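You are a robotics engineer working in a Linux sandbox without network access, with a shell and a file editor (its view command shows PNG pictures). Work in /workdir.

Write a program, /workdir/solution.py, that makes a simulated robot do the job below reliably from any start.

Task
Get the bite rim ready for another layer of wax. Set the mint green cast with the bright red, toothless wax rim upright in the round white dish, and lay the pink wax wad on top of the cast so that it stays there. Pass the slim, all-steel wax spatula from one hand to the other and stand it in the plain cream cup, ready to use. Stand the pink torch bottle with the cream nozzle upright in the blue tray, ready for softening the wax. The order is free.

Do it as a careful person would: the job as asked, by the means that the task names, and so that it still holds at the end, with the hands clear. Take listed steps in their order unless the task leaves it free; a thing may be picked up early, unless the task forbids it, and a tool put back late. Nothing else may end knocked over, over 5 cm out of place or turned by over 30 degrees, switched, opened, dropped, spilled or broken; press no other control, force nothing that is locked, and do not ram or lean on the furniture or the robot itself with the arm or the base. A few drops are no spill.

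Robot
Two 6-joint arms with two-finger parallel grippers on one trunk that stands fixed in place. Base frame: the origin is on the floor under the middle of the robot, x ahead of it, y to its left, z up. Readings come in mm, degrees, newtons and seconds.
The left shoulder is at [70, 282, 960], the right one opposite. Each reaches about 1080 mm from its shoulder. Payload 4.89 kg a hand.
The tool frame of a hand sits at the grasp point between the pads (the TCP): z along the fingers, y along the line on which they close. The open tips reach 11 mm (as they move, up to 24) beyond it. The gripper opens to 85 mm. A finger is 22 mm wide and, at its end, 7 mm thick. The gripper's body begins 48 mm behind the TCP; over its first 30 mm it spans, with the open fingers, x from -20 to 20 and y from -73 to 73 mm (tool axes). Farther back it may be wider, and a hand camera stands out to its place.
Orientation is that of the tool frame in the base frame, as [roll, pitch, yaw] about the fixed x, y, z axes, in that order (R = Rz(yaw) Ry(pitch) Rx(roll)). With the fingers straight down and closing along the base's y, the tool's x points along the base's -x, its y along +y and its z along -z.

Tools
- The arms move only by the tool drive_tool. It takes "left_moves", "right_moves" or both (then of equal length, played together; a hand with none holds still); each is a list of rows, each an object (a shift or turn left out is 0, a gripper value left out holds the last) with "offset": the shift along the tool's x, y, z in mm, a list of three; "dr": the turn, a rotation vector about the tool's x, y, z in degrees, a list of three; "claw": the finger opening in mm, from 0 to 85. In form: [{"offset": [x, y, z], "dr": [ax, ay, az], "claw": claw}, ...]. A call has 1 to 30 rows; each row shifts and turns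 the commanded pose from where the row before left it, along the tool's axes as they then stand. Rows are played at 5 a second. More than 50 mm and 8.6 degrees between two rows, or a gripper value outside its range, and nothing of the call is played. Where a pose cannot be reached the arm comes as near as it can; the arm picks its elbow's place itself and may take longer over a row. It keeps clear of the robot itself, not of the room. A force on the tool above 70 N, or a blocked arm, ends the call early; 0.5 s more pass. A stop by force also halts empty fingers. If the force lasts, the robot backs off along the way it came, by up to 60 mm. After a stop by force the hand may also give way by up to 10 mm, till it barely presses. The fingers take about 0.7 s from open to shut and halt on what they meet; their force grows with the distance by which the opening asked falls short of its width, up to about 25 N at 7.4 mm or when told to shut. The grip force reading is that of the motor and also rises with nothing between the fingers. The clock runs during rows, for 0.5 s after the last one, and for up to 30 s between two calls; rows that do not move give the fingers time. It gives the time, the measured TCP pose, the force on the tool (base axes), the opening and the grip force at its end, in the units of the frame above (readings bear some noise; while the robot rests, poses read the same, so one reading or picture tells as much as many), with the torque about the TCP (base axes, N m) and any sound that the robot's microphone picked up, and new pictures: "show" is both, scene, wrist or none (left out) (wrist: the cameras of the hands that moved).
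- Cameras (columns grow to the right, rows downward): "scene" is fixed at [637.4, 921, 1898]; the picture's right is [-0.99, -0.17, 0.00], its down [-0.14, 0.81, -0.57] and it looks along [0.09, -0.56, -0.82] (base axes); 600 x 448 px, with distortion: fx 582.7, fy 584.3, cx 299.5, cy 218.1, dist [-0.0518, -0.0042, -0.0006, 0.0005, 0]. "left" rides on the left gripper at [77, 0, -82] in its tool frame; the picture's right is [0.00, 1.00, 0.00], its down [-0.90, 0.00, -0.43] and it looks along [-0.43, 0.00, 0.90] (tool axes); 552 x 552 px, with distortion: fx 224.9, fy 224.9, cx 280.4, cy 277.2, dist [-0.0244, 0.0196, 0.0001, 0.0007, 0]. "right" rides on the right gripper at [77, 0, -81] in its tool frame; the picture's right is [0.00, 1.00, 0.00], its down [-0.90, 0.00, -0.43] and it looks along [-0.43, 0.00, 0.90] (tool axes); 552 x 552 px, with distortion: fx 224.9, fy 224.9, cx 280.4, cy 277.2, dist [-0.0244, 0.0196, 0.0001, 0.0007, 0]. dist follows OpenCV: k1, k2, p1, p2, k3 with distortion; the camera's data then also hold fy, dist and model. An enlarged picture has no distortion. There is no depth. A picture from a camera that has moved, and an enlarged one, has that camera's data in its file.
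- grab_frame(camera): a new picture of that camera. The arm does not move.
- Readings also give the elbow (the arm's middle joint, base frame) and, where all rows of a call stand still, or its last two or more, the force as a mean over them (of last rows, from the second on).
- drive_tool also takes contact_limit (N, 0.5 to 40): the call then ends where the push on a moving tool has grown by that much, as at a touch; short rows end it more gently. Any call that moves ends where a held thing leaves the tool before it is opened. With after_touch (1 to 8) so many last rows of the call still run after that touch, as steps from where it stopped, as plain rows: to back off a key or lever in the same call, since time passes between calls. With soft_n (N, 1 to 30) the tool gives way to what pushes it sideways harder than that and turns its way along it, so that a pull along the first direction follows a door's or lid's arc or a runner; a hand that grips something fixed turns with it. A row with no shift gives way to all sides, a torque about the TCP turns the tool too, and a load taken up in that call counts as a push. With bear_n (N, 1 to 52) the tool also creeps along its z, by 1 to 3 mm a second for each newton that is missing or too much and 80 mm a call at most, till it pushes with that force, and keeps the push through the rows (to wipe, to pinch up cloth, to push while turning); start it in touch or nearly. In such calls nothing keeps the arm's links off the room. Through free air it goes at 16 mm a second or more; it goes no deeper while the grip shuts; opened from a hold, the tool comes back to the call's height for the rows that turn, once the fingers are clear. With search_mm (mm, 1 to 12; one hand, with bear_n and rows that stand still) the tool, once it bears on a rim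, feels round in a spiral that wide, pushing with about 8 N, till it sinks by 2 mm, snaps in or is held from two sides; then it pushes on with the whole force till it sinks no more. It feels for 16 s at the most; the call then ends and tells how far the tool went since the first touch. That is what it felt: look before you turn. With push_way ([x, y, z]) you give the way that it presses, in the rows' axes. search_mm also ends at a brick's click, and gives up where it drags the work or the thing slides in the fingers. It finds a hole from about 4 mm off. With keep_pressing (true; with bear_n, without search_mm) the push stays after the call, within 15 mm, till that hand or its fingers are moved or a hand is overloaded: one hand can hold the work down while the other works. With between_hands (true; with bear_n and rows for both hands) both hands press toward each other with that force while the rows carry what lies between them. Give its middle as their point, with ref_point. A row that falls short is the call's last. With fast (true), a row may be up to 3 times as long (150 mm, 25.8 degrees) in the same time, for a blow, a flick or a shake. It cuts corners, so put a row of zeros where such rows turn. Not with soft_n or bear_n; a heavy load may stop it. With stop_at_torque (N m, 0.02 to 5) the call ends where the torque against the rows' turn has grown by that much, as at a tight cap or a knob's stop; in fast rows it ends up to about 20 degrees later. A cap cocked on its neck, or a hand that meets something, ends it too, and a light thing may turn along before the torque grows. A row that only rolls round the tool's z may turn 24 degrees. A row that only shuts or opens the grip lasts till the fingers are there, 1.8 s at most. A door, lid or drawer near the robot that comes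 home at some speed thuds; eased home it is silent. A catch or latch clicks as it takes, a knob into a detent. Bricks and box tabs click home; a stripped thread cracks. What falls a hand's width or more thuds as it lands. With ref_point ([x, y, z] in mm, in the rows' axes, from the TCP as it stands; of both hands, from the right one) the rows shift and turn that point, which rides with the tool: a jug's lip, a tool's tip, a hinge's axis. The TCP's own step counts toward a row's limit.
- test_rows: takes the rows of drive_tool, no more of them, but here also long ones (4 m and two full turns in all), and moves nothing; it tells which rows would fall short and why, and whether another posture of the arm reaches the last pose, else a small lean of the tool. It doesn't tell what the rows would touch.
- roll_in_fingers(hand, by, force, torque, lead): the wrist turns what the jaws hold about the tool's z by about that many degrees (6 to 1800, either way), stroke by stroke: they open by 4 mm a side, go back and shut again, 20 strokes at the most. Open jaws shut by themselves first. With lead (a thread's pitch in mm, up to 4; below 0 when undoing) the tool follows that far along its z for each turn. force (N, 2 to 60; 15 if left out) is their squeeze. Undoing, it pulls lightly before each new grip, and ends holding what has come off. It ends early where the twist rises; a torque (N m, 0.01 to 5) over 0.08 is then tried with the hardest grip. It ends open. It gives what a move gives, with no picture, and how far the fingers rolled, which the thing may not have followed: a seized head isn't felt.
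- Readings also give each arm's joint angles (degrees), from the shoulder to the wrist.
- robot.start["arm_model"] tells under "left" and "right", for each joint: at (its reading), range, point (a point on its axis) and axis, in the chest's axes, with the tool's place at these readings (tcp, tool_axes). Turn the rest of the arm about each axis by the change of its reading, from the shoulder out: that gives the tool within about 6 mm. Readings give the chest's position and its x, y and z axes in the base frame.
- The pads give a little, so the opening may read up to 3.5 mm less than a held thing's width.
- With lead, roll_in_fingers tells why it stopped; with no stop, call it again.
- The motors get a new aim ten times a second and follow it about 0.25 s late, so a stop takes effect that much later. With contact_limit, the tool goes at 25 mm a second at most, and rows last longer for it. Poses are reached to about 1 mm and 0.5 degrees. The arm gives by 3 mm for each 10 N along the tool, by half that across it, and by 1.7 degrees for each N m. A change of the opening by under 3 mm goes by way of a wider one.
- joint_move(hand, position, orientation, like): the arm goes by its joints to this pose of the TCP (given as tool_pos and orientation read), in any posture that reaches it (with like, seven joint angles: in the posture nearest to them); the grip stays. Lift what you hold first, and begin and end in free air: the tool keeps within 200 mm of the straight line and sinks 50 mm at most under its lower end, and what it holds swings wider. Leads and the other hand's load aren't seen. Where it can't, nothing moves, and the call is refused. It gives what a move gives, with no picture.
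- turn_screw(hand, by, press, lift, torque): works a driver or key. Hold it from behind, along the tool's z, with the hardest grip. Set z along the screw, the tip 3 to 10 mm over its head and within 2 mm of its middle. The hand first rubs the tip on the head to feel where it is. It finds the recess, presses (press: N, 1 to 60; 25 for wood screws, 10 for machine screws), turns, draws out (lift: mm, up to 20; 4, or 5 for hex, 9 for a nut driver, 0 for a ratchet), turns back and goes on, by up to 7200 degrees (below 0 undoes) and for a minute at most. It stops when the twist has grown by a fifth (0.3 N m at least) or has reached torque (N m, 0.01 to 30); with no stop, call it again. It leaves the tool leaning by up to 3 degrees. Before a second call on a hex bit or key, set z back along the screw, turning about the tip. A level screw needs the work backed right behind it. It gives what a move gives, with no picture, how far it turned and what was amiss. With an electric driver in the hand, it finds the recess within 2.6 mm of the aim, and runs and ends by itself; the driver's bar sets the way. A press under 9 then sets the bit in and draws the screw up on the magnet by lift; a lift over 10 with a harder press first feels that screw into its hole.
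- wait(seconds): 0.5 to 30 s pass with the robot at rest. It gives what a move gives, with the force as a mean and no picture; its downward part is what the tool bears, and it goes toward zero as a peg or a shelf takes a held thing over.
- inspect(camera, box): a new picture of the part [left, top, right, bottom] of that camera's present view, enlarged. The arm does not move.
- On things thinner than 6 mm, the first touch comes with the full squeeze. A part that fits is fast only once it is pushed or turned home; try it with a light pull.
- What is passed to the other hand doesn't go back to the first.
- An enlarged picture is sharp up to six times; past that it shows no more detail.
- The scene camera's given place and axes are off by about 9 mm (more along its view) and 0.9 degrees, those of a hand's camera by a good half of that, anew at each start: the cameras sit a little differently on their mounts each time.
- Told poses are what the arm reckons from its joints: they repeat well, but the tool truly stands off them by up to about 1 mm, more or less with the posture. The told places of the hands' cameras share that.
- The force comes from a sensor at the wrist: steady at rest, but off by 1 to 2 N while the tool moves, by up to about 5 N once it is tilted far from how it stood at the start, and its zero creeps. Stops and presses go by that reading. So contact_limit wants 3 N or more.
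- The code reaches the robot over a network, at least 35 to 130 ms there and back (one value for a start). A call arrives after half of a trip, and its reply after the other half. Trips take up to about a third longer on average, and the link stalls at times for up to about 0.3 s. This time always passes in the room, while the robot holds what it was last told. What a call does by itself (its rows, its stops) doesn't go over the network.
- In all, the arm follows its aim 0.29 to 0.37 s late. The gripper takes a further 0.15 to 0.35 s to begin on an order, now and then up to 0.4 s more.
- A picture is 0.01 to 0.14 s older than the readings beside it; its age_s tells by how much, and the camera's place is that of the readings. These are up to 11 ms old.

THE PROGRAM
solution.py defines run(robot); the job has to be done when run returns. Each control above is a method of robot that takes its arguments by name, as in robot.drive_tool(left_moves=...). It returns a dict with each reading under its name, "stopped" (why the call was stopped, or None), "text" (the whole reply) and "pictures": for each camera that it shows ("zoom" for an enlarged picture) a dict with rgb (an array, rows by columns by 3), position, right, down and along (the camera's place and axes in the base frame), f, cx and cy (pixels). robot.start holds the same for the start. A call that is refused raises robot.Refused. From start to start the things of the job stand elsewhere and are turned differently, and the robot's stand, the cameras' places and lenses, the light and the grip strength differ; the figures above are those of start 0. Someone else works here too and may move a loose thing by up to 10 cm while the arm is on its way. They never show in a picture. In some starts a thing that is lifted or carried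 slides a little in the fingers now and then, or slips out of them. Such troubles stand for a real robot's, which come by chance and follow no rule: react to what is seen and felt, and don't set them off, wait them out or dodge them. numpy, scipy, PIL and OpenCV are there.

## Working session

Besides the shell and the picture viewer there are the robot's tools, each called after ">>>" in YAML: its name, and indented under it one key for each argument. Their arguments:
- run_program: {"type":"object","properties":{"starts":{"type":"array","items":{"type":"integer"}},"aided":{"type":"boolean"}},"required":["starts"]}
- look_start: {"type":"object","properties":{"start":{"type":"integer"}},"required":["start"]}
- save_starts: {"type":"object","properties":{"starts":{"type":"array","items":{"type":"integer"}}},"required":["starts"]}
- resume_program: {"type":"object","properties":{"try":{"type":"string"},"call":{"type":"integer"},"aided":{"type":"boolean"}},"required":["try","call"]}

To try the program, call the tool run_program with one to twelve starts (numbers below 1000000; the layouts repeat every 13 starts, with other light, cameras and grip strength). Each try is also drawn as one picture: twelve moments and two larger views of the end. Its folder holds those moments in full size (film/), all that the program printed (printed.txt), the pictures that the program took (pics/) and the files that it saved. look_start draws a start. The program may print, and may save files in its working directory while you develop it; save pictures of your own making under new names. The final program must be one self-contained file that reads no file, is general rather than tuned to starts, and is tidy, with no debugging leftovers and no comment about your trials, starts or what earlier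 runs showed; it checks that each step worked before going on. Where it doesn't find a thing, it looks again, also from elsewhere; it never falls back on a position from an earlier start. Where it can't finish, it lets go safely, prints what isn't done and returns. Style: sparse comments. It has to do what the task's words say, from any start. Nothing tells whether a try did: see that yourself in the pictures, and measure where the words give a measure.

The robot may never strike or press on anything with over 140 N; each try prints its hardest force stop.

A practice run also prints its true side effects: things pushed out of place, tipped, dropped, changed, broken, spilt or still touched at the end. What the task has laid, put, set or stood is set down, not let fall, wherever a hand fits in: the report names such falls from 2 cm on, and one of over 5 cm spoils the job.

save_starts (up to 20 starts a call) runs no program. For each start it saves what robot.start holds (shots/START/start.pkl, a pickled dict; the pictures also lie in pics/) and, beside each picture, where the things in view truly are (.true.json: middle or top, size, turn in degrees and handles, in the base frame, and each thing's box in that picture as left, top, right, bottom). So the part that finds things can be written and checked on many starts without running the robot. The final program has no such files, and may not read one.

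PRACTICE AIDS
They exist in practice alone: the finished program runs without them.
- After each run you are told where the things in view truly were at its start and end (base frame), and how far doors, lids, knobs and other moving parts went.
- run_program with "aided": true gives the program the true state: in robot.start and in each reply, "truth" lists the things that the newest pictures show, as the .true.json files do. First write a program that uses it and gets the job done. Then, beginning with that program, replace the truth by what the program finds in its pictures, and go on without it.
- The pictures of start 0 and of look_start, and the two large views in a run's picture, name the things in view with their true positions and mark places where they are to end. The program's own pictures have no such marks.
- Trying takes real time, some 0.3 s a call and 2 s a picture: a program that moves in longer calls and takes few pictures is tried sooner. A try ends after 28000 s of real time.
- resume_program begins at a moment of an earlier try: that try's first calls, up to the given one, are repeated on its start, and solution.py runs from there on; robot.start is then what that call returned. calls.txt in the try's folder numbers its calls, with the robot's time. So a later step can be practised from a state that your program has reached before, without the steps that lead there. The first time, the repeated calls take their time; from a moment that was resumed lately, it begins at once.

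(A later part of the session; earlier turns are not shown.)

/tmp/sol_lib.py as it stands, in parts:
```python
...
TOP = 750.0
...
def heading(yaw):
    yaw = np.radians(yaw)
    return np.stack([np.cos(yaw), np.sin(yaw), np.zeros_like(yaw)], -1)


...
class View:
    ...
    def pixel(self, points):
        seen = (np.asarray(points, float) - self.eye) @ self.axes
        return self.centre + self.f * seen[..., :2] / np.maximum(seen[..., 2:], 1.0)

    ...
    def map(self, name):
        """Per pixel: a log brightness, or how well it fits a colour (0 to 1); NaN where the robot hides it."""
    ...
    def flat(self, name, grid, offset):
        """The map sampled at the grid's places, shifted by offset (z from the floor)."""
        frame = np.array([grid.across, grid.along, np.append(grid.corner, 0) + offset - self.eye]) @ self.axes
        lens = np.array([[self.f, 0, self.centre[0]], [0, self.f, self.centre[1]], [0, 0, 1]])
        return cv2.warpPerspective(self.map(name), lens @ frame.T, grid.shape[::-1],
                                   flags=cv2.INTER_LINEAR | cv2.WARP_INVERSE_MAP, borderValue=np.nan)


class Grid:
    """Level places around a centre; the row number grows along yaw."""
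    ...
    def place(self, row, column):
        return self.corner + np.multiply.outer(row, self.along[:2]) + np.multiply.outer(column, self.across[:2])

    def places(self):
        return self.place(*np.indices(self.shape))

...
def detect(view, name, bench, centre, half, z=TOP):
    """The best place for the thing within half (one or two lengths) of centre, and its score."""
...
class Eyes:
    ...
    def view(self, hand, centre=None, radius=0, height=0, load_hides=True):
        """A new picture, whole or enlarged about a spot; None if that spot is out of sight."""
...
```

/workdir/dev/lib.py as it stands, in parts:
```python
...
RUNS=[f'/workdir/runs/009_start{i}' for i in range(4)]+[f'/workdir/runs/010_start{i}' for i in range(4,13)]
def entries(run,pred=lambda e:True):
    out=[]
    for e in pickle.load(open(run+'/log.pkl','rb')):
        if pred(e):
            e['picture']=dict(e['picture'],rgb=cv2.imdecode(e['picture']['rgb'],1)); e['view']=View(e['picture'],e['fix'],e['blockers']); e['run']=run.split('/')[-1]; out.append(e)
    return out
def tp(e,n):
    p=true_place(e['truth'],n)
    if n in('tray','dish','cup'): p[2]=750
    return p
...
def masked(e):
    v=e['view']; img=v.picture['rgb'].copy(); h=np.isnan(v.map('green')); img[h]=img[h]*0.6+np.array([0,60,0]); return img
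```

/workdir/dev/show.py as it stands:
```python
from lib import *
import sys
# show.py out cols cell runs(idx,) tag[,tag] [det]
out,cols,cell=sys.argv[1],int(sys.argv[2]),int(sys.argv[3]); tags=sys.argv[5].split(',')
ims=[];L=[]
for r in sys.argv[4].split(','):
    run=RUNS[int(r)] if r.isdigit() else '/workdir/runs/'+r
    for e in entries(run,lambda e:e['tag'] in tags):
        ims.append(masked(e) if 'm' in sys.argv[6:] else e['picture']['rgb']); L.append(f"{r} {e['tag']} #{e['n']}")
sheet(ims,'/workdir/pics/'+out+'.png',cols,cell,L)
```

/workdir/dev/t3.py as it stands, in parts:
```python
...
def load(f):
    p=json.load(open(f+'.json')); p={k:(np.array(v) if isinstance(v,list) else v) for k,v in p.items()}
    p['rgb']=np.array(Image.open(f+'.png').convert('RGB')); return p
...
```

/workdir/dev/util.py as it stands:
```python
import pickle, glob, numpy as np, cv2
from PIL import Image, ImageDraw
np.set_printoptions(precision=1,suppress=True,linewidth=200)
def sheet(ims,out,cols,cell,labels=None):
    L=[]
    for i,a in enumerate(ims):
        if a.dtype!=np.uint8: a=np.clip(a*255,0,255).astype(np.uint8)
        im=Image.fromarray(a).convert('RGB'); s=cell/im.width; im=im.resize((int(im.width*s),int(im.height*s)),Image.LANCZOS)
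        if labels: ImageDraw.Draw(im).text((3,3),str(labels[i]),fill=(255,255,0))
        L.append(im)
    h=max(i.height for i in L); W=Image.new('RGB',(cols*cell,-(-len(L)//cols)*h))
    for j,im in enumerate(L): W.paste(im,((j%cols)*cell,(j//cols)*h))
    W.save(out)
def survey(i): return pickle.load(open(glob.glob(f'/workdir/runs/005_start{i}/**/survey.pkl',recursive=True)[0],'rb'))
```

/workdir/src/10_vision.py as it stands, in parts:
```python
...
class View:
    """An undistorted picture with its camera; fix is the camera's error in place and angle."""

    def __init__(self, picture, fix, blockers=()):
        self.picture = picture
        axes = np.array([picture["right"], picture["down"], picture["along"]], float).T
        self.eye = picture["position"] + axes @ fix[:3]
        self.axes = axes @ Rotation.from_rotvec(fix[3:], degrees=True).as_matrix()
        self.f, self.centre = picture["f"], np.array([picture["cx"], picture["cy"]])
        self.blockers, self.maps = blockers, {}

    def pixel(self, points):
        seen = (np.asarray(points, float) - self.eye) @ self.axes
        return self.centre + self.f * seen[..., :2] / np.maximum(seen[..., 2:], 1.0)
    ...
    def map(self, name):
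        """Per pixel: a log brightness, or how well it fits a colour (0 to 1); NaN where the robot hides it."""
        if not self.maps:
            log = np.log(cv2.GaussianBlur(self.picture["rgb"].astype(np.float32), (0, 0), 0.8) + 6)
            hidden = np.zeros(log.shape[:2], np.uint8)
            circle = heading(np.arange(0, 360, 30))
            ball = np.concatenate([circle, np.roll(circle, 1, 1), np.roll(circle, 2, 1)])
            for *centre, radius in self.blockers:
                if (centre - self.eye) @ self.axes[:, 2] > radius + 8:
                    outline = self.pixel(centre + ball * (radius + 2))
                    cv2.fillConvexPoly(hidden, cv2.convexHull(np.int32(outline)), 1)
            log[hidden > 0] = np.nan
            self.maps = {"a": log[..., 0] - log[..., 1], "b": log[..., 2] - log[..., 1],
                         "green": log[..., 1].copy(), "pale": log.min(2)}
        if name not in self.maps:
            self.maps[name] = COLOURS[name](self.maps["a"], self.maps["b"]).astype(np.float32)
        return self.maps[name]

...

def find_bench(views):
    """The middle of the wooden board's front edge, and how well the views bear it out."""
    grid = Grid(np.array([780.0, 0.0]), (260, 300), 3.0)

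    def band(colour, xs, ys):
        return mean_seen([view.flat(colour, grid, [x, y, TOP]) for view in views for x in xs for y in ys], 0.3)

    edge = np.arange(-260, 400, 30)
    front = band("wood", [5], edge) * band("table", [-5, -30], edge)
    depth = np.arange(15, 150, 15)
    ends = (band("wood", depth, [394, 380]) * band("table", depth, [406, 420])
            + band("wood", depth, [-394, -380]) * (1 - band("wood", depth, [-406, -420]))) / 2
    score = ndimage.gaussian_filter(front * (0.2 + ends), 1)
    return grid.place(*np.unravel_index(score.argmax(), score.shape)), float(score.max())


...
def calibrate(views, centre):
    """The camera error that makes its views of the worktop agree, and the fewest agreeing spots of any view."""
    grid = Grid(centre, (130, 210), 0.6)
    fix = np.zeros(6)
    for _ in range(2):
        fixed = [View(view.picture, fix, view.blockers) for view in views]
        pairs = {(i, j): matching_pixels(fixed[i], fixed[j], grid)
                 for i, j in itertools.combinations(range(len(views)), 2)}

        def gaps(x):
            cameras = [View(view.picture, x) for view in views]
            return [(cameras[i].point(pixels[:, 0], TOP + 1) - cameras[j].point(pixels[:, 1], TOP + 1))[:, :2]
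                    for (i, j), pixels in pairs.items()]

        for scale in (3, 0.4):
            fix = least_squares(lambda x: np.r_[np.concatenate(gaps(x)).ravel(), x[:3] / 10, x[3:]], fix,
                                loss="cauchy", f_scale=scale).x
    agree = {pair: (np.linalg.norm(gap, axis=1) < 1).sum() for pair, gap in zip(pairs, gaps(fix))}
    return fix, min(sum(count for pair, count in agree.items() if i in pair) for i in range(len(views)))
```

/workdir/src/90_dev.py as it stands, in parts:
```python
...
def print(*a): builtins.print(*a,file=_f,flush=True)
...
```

View /workdir/pics/a.png

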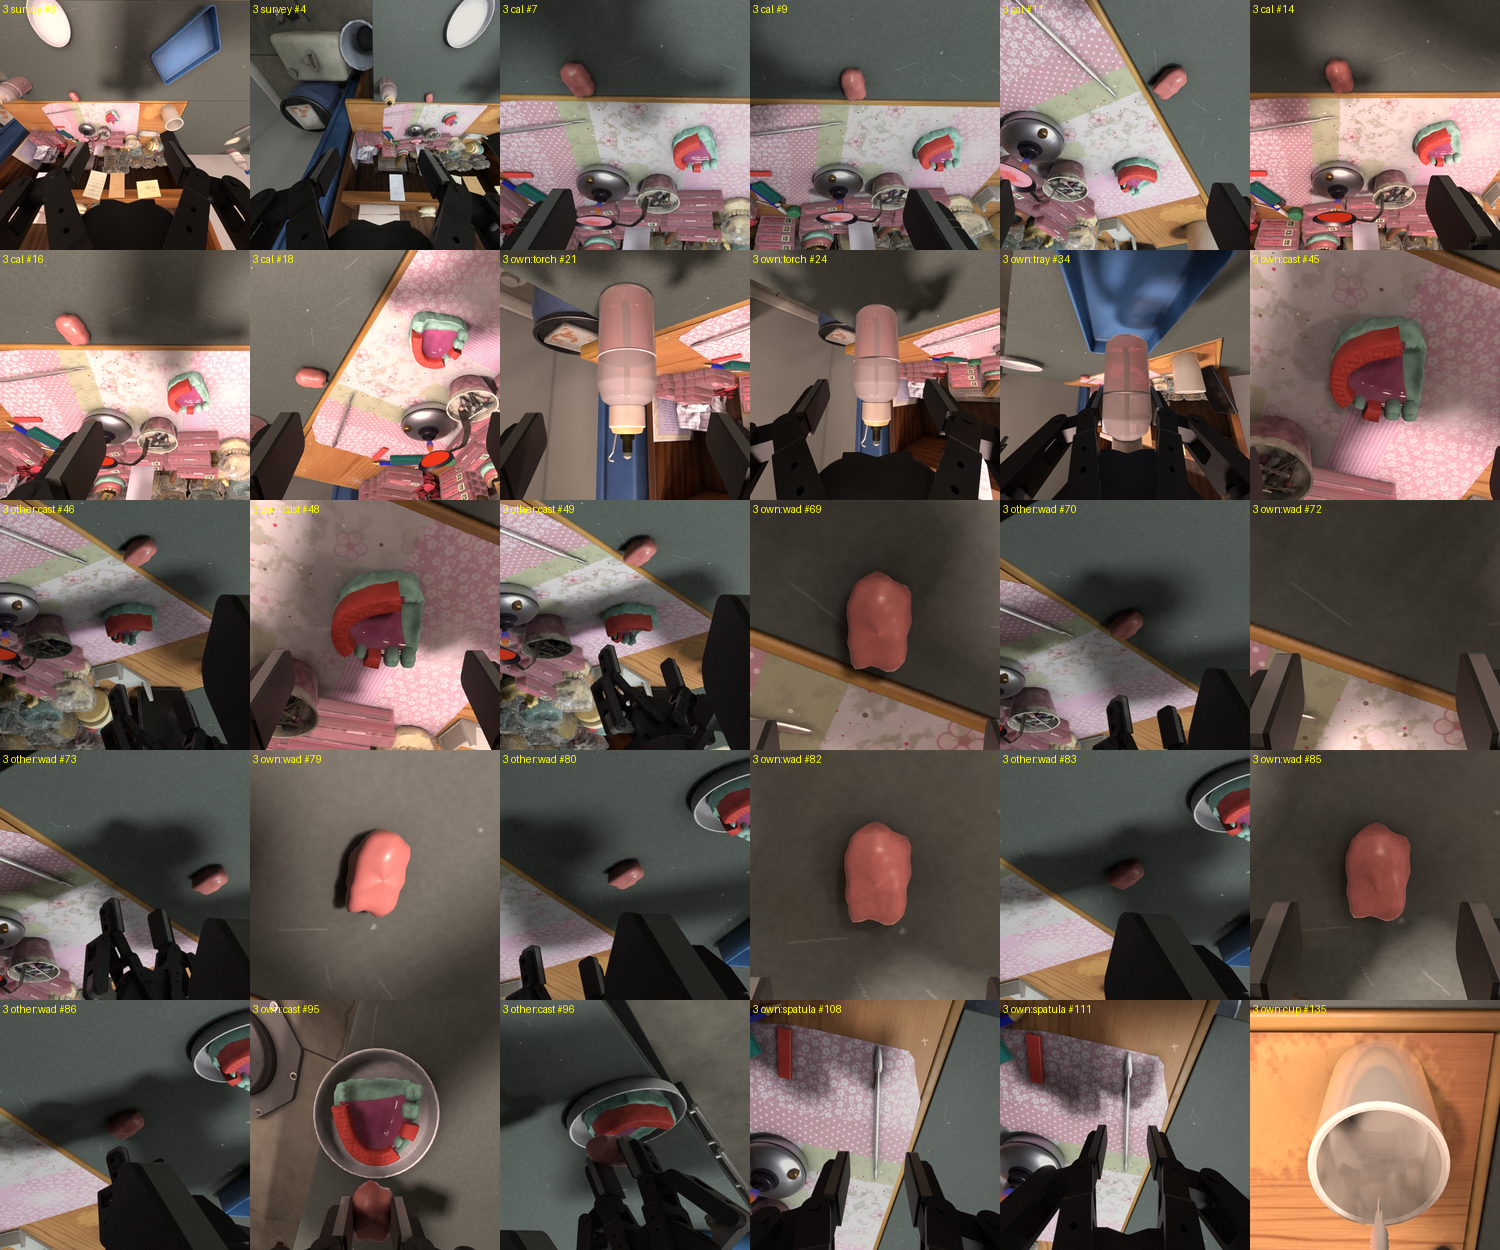

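```bash
cd /workdir/dev; cat > t10.py <<'E'
from lib import *
ims=[];L=[]
for i,run in enumerate(RUNS):
    E=entries(run,lambda e:e['tag'] in('own:spatula','other:spatula'))
    print(i,E[0]['origin'],end='; ')
    for e in E[:3]:
        t=tp(e,'spatula'); v=e['view']
        g=Grid(t,(120,22),0.5,t[3]); P=np.concatenate([g.places(),np.full(g.shape+(1,),754)],-1)
        px=v.pixel(P).astype(np.float32); im=cv2.remap(masked(e),px[...,0],px[...,1],cv2.INTER_LINEAR).transpose(1,0,2).copy()
        for x in(240-165,240+165): im[:12,x]=(255,0,0); im[-12:,x]=(255,0,0)
        ims.append(im); L.append(f'{i} {e["tag"]}')
sheet(ims,'/workdir/pics/a.png',3,481,L)
E
python3 t10.py
```

```text
0 [858.  48.]; 1 [795.  54.]; 2 [795.  51.]; 3 [744. 102.]; 4 [747. -87.]; 5 [846. 105.]; 6 [696.  45.]; 7 [738. -93.]; 8 [846. 105.]; 9 [798. -45.]; 10 [897.   0.]; 11 [705.   6.]; 12 [744. -90.]; 
```

View /workdir/pics/a.png

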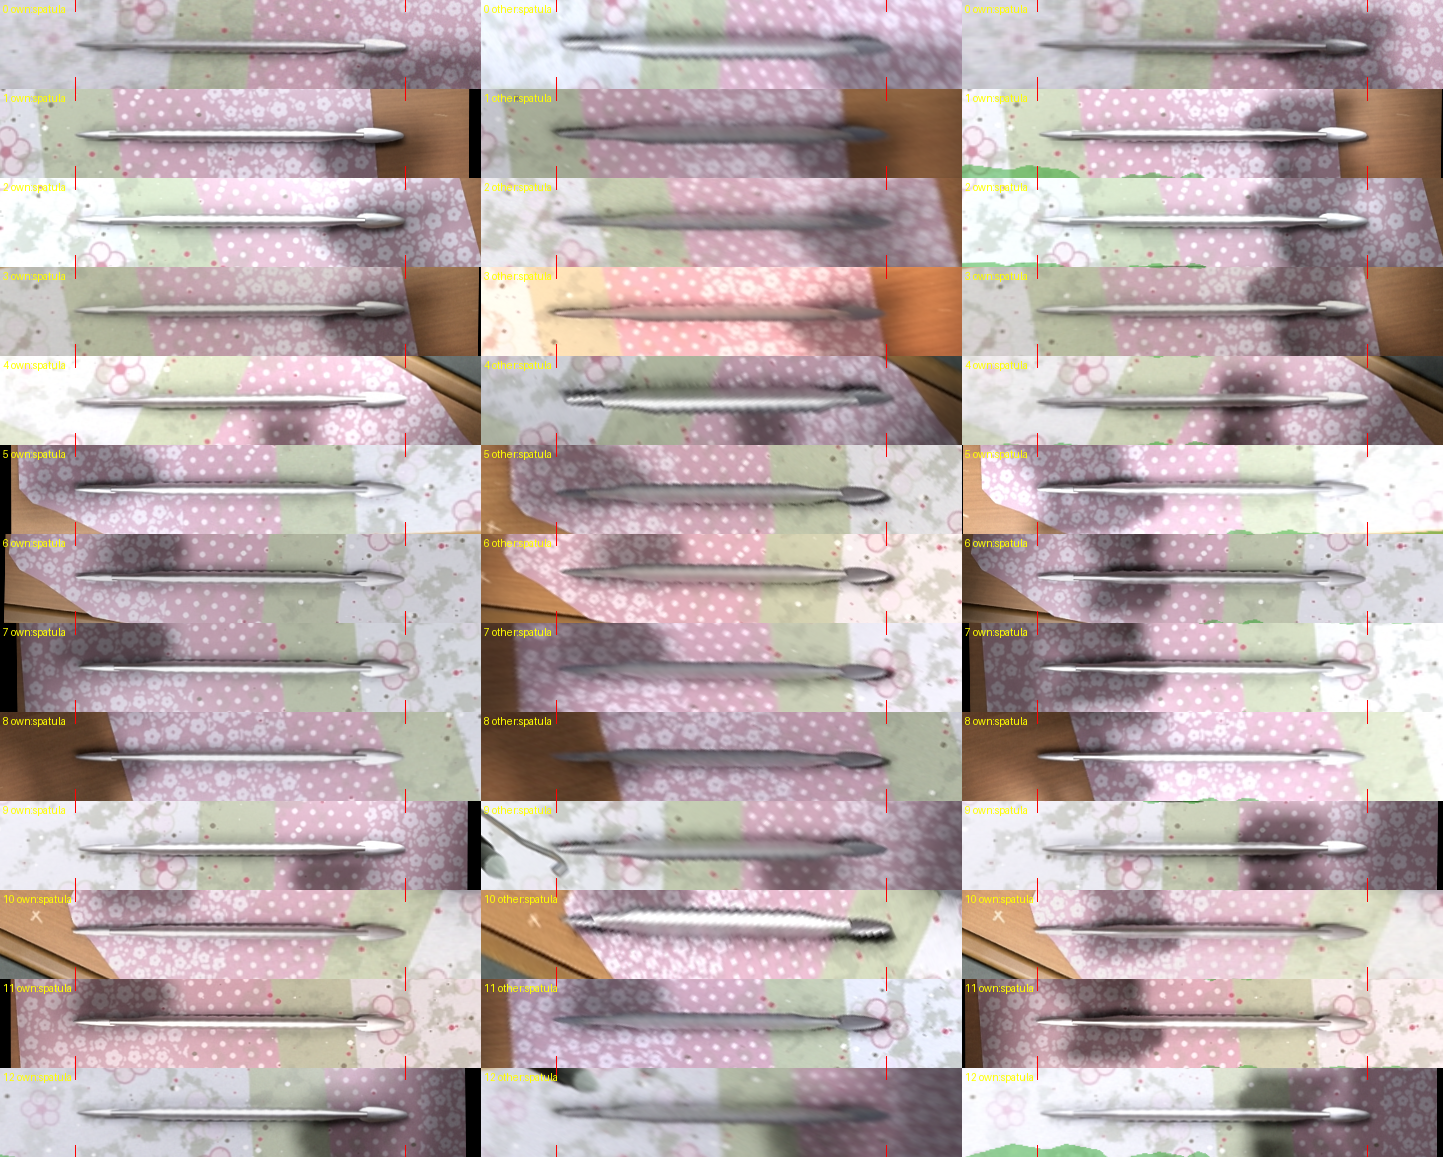

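```bash
cd /workdir/dev; cat > t11.py <<'E'
from lib import *
from multiprocessing import Pool
def rod_ends(view,place,k,sc,off):
    grid=Grid(place,(135,4.5),0.5,place[3])
    b=view.flat('green',grid,[0,0,place[2]+3])
    along,across=np.abs(np.gradient(cv2.GaussianBlur(b,(0,0),0.8)))
    r=ndimage.uniform_filter1d(np.nan_to_num((across-k*along).mean(1),nan=0),5)
    r=np.clip(r/sc,0,1)-off
    r[np.isnan(b).any(1)]=0
    s=np.convolve(r,np.ones(2*163+1),'valid')
    return (np.argmax(s)-(len(s)-1)/2)*0.5
def work(run):
    out=[]
    for e in entries(run,lambda e:e['tag'] in('own:spatula','other:spatula','cal')):
        t=tp(e,'spatula'); t[2]=751
        v=e['view']
        if e['tag']=='cal':
            continue
        p,s=detect(v,'spatula',e['origin'],t[:2]+[6,-5],25,751)
        u=heading(p[3])
        out.append((e['tag'],[ (p[:3]+rod_ends(v,p,k,sc,off)*u-t[:3])@heading(t[3]) for k,sc,off in PAR]))
    return out
PAR=list(itertools.product((1,1.5,2.5),(0.015,0.03),(0.3,0.5)))
with Pool(2) as P: R=sum(P.map(work,RUNS),[])
for tag in('own:spatula','other:spatula'):
    A=np.array([r for t,r in R if t==tag])
    for i,p in enumerate(PAR): print(tag,p,np.abs(A[:,i]).mean().round(1),np.abs(A[:,i]).max().round(1),A[:,i].round().astype(int) if tag[1]=='w' else '')
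E
python3 t11.py
```

```text
own:spatula (1, 0.015, 0.3) 1.2 5.6 [ 1  1  0  0  0  5  0  0  1  1 -1  0 -1 -2  2  1 -1 -1  2  3 -2 -2  0  0  2  6]
own:spatula (1, 0.015, 0.5) 1.2 5.6 [ 1  1  0  0  0  5  0  0  1  1 -1  0 -1 -2  2  1 -1 -1  2  3 -2 -2  0  0  2  6]
own:spatula (1, 0.03, 0.3) 1.2 5.6 [ 1  1  0  0  0  5  0  0  1  1 -1  0 -1 -2  2  1 -1 -1  2  3 -1 -1  0  0  2  6]
own:spatula (1, 0.03, 0.5) 1.2 5.6 [ 1  1  0  0  0  5  0  0  1  1 -1  0 -1 -2  2  1 -1 -1  2  3 -1 -1  0  0  2  6]
own:spatula (1.5, 0.015, 0.3) 2.1 16.4 [ 1  2  1  1  3  5 -1 -1  1  1 -1  0 -1 -2  1  1 -2 -2  2  4 -1 -1 -1 16  4  1]
own:spatula (1.5, 0.015, 0.5) 2.1 16.4 [ 1  2  1  1  3  5 -1 -1  1  1 -1  0 -1 -2  1  1 -2 -2  2  4 -1 -1 -1 16  4  1]
own:spatula (1.5, 0.03, 0.3) 2.1 16.4 [ 1  2  1  1  3  5 -1 -1  1  1 -1  0 -1 -2  1  1 -2 -2  2  4 -1 -1 -1 16  4  1]
own:spatula (1.5, 0.03, 0.5) 2.1 16.4 [ 1  2  1  1  3  5 -1 -1  1  1 -1  0 -1 -2  1  1 -2 -2  2  4 -1 -1 -1 16  4  1]
own:spatula (2.5, 0.015, 0.3) 3.7 7.1 [ 1  3  5  6  4  5  3  1  2  2 -3 -1 -2 -3 -4 -5 -3 -5  3  5 -2 -2 -6 -7  5  7]
own:spatula (2.5, 0.015, 0.5) 3.7 7.1 [ 1  3  5  6  4  5  3  1  2  2 -3 -1 -2 -3 -4 -5 -3 -5  3  5 -2 -2 -6 -7  5  7]
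own:spatula (2.5, 0.03, 0.3) 3.7 7.1 [ 1  3  5  6  4  5  3  1  2  2 -3 -1 -2 -3 -4 -5 -3 -5  3  5 -2 -2 -6 -7  5  7]
own:spatula (2.5, 0.03, 0.5) 3.7 7.1 [ 1  3  5  6  4  5  3  1  2  2 -3 -1 -2 -3 -4 -5 -3 -5  3  5 -2 -2 -6 -7  5  7]
other:spatula (1, 0.015, 0.3) 2.9 7.2 
other:spatula (1, 0.015, 0.5) 2.7 7.2 
other:spatula (1, 0.03, 0.3) 3.0 11.1 
other:spatula (1, 0.03, 0.5) 3.1 11.1 
other:spatula (1.5, 0.015, 0.3) 3.4 19.1 
other:spatula (1.5, 0.015, 0.5) 3.4 19.1 
other:spatula (1.5, 0.03, 0.3) 3.4 19.1 
other:spatula (1.5, 0.03, 0.5) 3.6 19.1 
other:spatula (2.5, 0.015, 0.3) 3.2 18.1 
other:spatula (2.5, 0.015, 0.5) 3.5 18.1 
other:spatula (2.5, 0.03, 0.3) 3.5 18.1 
other:spatula (2.5, 0.03, 0.5) 6.5 45.6 
```

```bash
cd /workdir/dev; python3 show.py a 8 190 0,1,2,3,4,5,6,7,8,9,10,12 own:cup,released:spatula,end:spatula
```

```text
(no output)
```

View /workdir/pics/a.png

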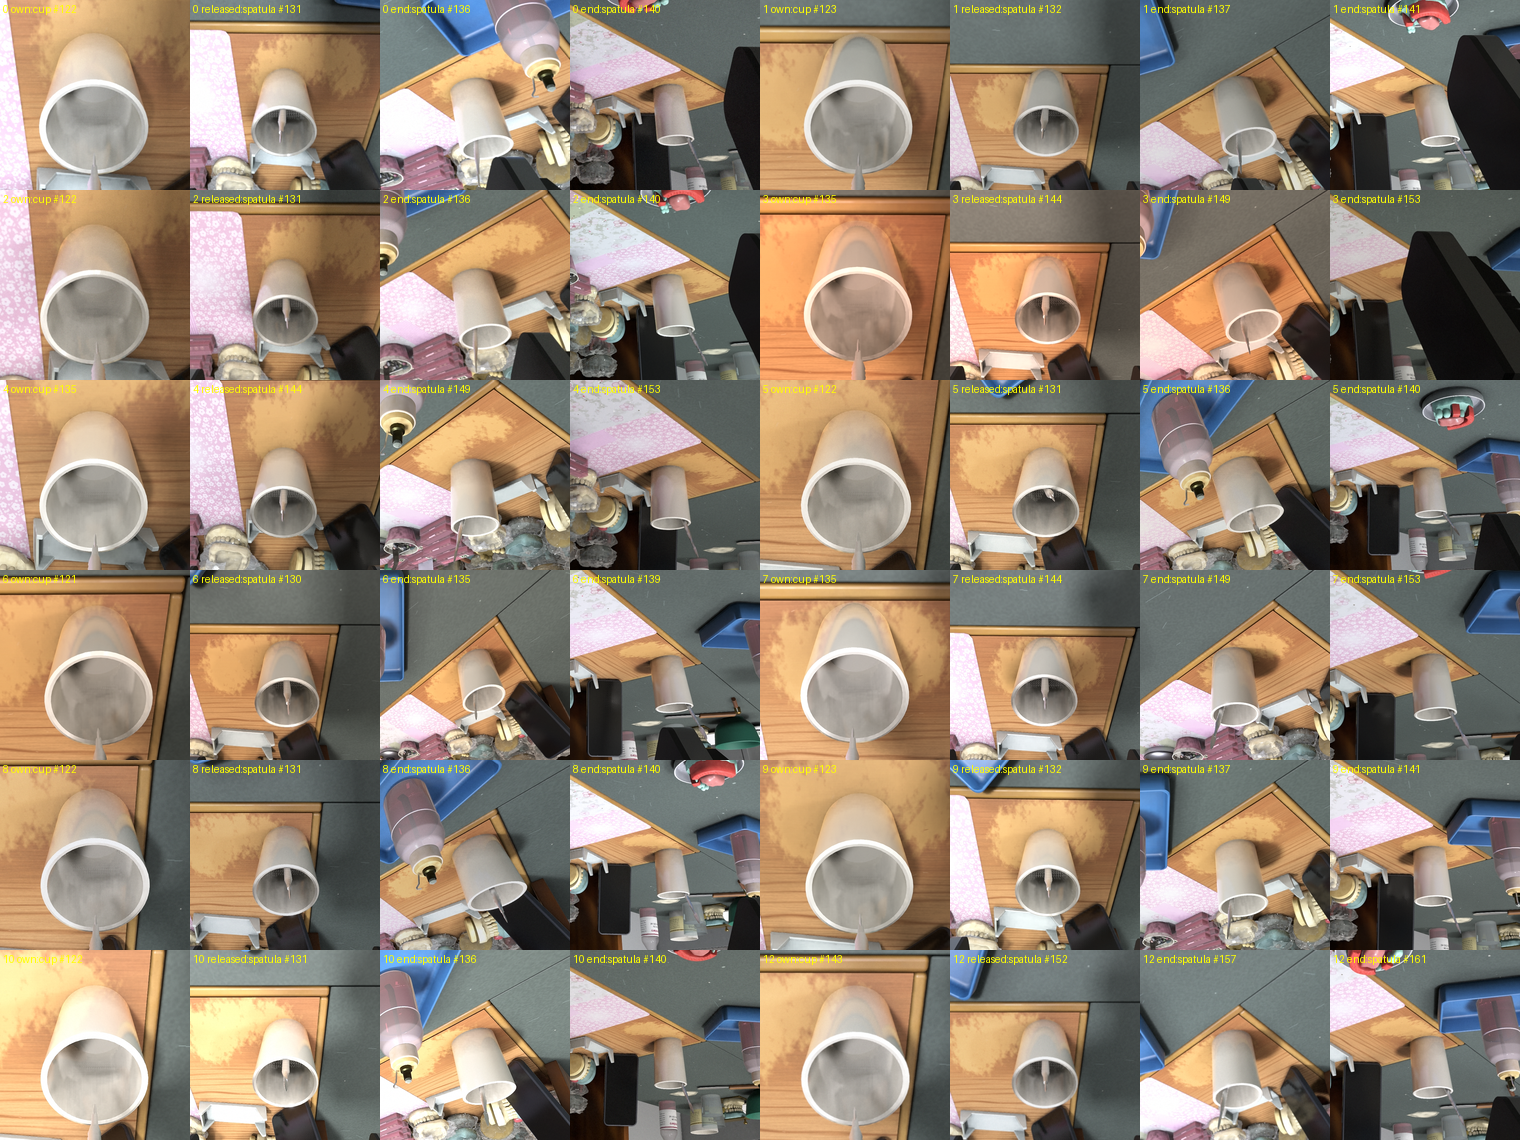

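```bash
cd /workdir; python3 - <<'E'
import re
p='src/10_vision.py'; s=open(p).read()
s=s.replace('''    """An undistorted picture with its camera; fix is the camera's error in place and angle."""

    def __init__(self, picture, fix, blockers=()):
        self.picture = picture
''','''    """An undistorted picture with its camera; fix is the camera's error in place and angle, gain its white balance."""

    def __init__(self, picture, fix, gain=1.0, blockers=()):
        self.picture, self.gain = picture, gain
''')
s=s.replace('''self.picture["rgb"].astype(np.float32), (0, 0), 0.8) + 6)''','''np.float32(self.picture["rgb"] * self.gain), (0, 0), 0.8) + 6)''')
s=s.replace('''fixed = [View(view.picture, fix, view.blockers) for view in views]''','''fixed = [View(view.picture, fix, view.gain, view.blockers) for view in views]''')
s=s.replace('''def find_bench(views):''','''def white_balance(view, table):
    """The gains that give the table around this spot its grey green."""
    grid = Grid(table, (40, 270), 4.0)
    a, b = (np.nanmedian(view.flat(name, grid, [0, 0, TOP])) for name in "ab")
    return view.gain * np.exp(np.nan_to_num([-0.09 - a, 0, -0.015 - b]))


def find_bench(views):''')
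open(p,'w').write(s)
p='dev/lib.py'; s=open(p).read()
s=s.replace('''    for e in pickle.load(open(run+'/log.pkl','rb')):
        if pred(e):
            e['picture']=dict(e['picture'],rgb=cv2.imdecode(e['picture']['rgb'],1)); e['view']=View(e['picture'],e['fix'],e['blockers']);''','''    log=pickle.load(open(run+'/log.pkl','rb')); gain={}
    for e in log[:2]:
        gain[e['side']]=white_balance(View(dict(e['picture'],rgb=cv2.imdecode(e['picture']['rgb'],1)),e['fix'],1.0,e['blockers']),log[-1]['origin']+[-120,100])
    for e in log:
        if pred(e):
            e['picture']=dict(e['picture'],rgb=cv2.imdecode(e['picture']['rgb'],1)); e['view']=View(e['picture'],e['fix'],e.get('gain',gain[e['side']]),e['blockers']);''')
open(p,'w').write(s)
E
cd dev; cat > t12.py <<'E'
from lib import *
from multiprocessing import Pool
def ringvals(v,p,r,z):
    P=p[:3]+[0,0,z]+r*heading(np.arange(0,360,6)); px=v.pixel(P).astype(np.float32)
    return [np.nanmedian(cv2.remap(v.map(k),px[None,:,0],px[None,:,1],cv2.INTER_LINEAR,borderValue=np.nan)) for k in('a','b','green')]
def work(run):
    out={}
    for e in entries(run,lambda e:e['tag'] in('own:dish','other:dish','own:cup','other:cup','released:spatula','end:spatula','end:cast','own:torch','other:torch')):
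        v=e['view']; n=e['tag'].split(':')[1]
        if n in('dish','cast'):
            t=tp(e,'dish'); out.setdefault(e['tag']+' in',[]).append(ringvals(v,t,40,14)); out.setdefault(e['tag']+' out',[]).append(ringvals(v,t,58,8)); out.setdefault(e['tag']+' floor',[]).append(ringvals(v,t,20,14))
        elif n=='torch':
            t=tp(e,'torch')
            for z in (10,40,75,110): out.setdefault(e['tag']+f' {z}',[]).append(ringvals(v,t,10,z))
        else:
            t=tp(e,'cup'); out.setdefault(e['tag']+' mouth',[]).append(ringvals(v,t,15,95));out.setdefault(e['tag']+' wall',[]).append(ringvals(v,t,20,40)); out.setdefault(e['tag']+' rim',[]).append(ringvals(v,t,31.5,95))
    return out
with Pool(2) as P: R=P.map(work,RUNS)
for k in sorted({k for r in R for k in r}):
    A=np.array(sum([r.get(k,[]) for r in R],[])); q=np.nanpercentile(A,[0,10,50,90,100],axis=0)
    print(f'{k:24s} a',' '.join('%.2f'%x for x in q[:,0]),'  b',' '.join('%.2f'%x for x in q[:,1]),'  g',' '.join('%.0f'%x for x in np.exp(q[:,2])))
E
python3 t12.py 2>/dev/null
```

```text
end:cast floor           a -0.24 -0.21 0.34 0.83 0.88   b -0.08 -0.06 -0.04 -0.02 -0.02   g 45 69 107 165 217
end:cast in              a -0.03 -0.02 -0.02 -0.01 -0.01   b -0.02 -0.01 0.00 0.02 0.05   g 99 112 138 178 215
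end:cast out             a -0.10 -0.09 -0.08 -0.07 -0.02   b -0.03 -0.03 -0.02 -0.01 -0.01   g 88 99 113 138 158
end:spatula mouth        a 0.01 0.02 0.02 0.03 0.03   b -0.06 -0.06 -0.05 -0.05 -0.05   g 144 156 170 190 223
end:spatula rim          a -0.08 -0.02 0.01 0.02 0.03   b -0.04 -0.04 -0.02 -0.01 -0.01   g 195 203 228 249 258
end:spatula wall         a 0.01 0.02 0.06 0.08 0.09   b -0.11 -0.08 -0.06 -0.03 -0.01   g 159 168 183 209 248
other:cup mouth          a 0.02 0.02 0.02 0.03 0.03   b -0.08 -0.07 -0.07 -0.05 -0.05   g 108 112 134 146 149
other:cup rim            a 0.00 0.01 0.02 0.02 0.02   b -0.05 -0.04 -0.03 -0.03 -0.02   g 153 175 202 216 228
other:cup wall           a 0.06 0.07 0.07 0.08 0.09   b -0.07 -0.07 -0.06 -0.02 -0.01   g 146 155 178 186 202
other:dish floor         a -0.02 -0.02 -0.02 -0.01 0.04   b -0.08 0.02 0.04 0.05 0.05   g 110 120 131 164 169
other:dish in            a -0.03 -0.02 -0.02 -0.01 -0.01   b 0.02 0.03 0.04 0.05 0.05   g 77 78 94 138 155
other:dish out           a -0.10 -0.09 -0.08 -0.07 -0.07   b -0.06 -0.05 -0.04 -0.02 -0.02   g 43 43 63 84 87
other:torch 10           a 0.20 0.21 0.22 0.24 0.25   b 0.00 0.01 0.01 0.03 0.03   g 61 70 87 117 120
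other:torch 110          a 0.07 0.08 0.09 0.10 0.11   b -0.12 -0.12 -0.10 -0.05 -0.04   g 89 96 137 205 216
other:torch 40           a 0.15 0.16 0.17 0.18 0.19   b -0.00 0.00 0.01 0.03 0.03   g 66 74 97 133 136
other:torch 75           a 0.07 0.08 0.09 0.11 0.11   b 0.01 0.01 0.02 0.03 0.03   g 88 105 134 170 175
own:cup mouth            a 0.02 0.02 0.03 0.03 0.03   b -0.06 -0.06 -0.06 -0.05 -0.05   g 144 146 161 168 197
own:cup rim              a -0.01 0.01 0.02 0.02 0.03   b -0.05 -0.03 -0.03 -0.03 0.01   g 195 205 225 251 260
own:cup wall             a 0.02 0.02 0.03 0.04 0.04   b -0.07 -0.07 -0.06 -0.05 -0.05   g 157 162 178 193 232
own:dish floor           a -0.02 -0.02 -0.01 -0.01 -0.00   b -0.01 0.02 0.04 0.05 0.05   g 103 108 145 182 259
own:dish in              a -0.03 -0.02 -0.01 -0.01 -0.01   b 0.02 0.03 0.04 0.05 0.05   g 70 77 96 144 162
own:dish out             a -0.10 -0.09 -0.08 -0.07 -0.07   b -0.06 -0.05 -0.03 -0.02 -0.01   g 53 66 74 104 122
own:torch 10             a 0.18 0.19 0.21 0.22 0.22   b 0.01 0.01 0.02 0.03 0.03   g 95 105 121 145 169
own:torch 110            a 0.03 0.07 0.08 0.08 0.09   b -0.11 -0.11 -0.07 -0.06 -0.05   g 123 144 180 221 249
own:torch 40             a 0.18 0.19 0.21 0.25 0.26   b -0.00 0.01 0.02 0.03 0.03   g 103 112 133 162 188
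own:torch 75             a 0.07 0.08 0.09 0.11 0.11   b -0.00 0.00 0.02 0.03 0.04   g 121 135 157 193 220
released:spatula mouth   a 0.02 0.03 0.03 0.04 0.04   b -0.08 -0.07 -0.06 -0.06 -0.06   g 112 113 129 151 178
released:spatula rim     a -0.01 0.02 0.02 0.02 0.03   b -0.05 -0.05 -0.04 -0.04 0.00   g 169 170 194 213 260
released:spatula wall    a 0.01 0.02 0.04 0.07 0.07   b -0.09 -0.09 -0.07 -0.06 -0.05   g 155 160 179 209 248
```

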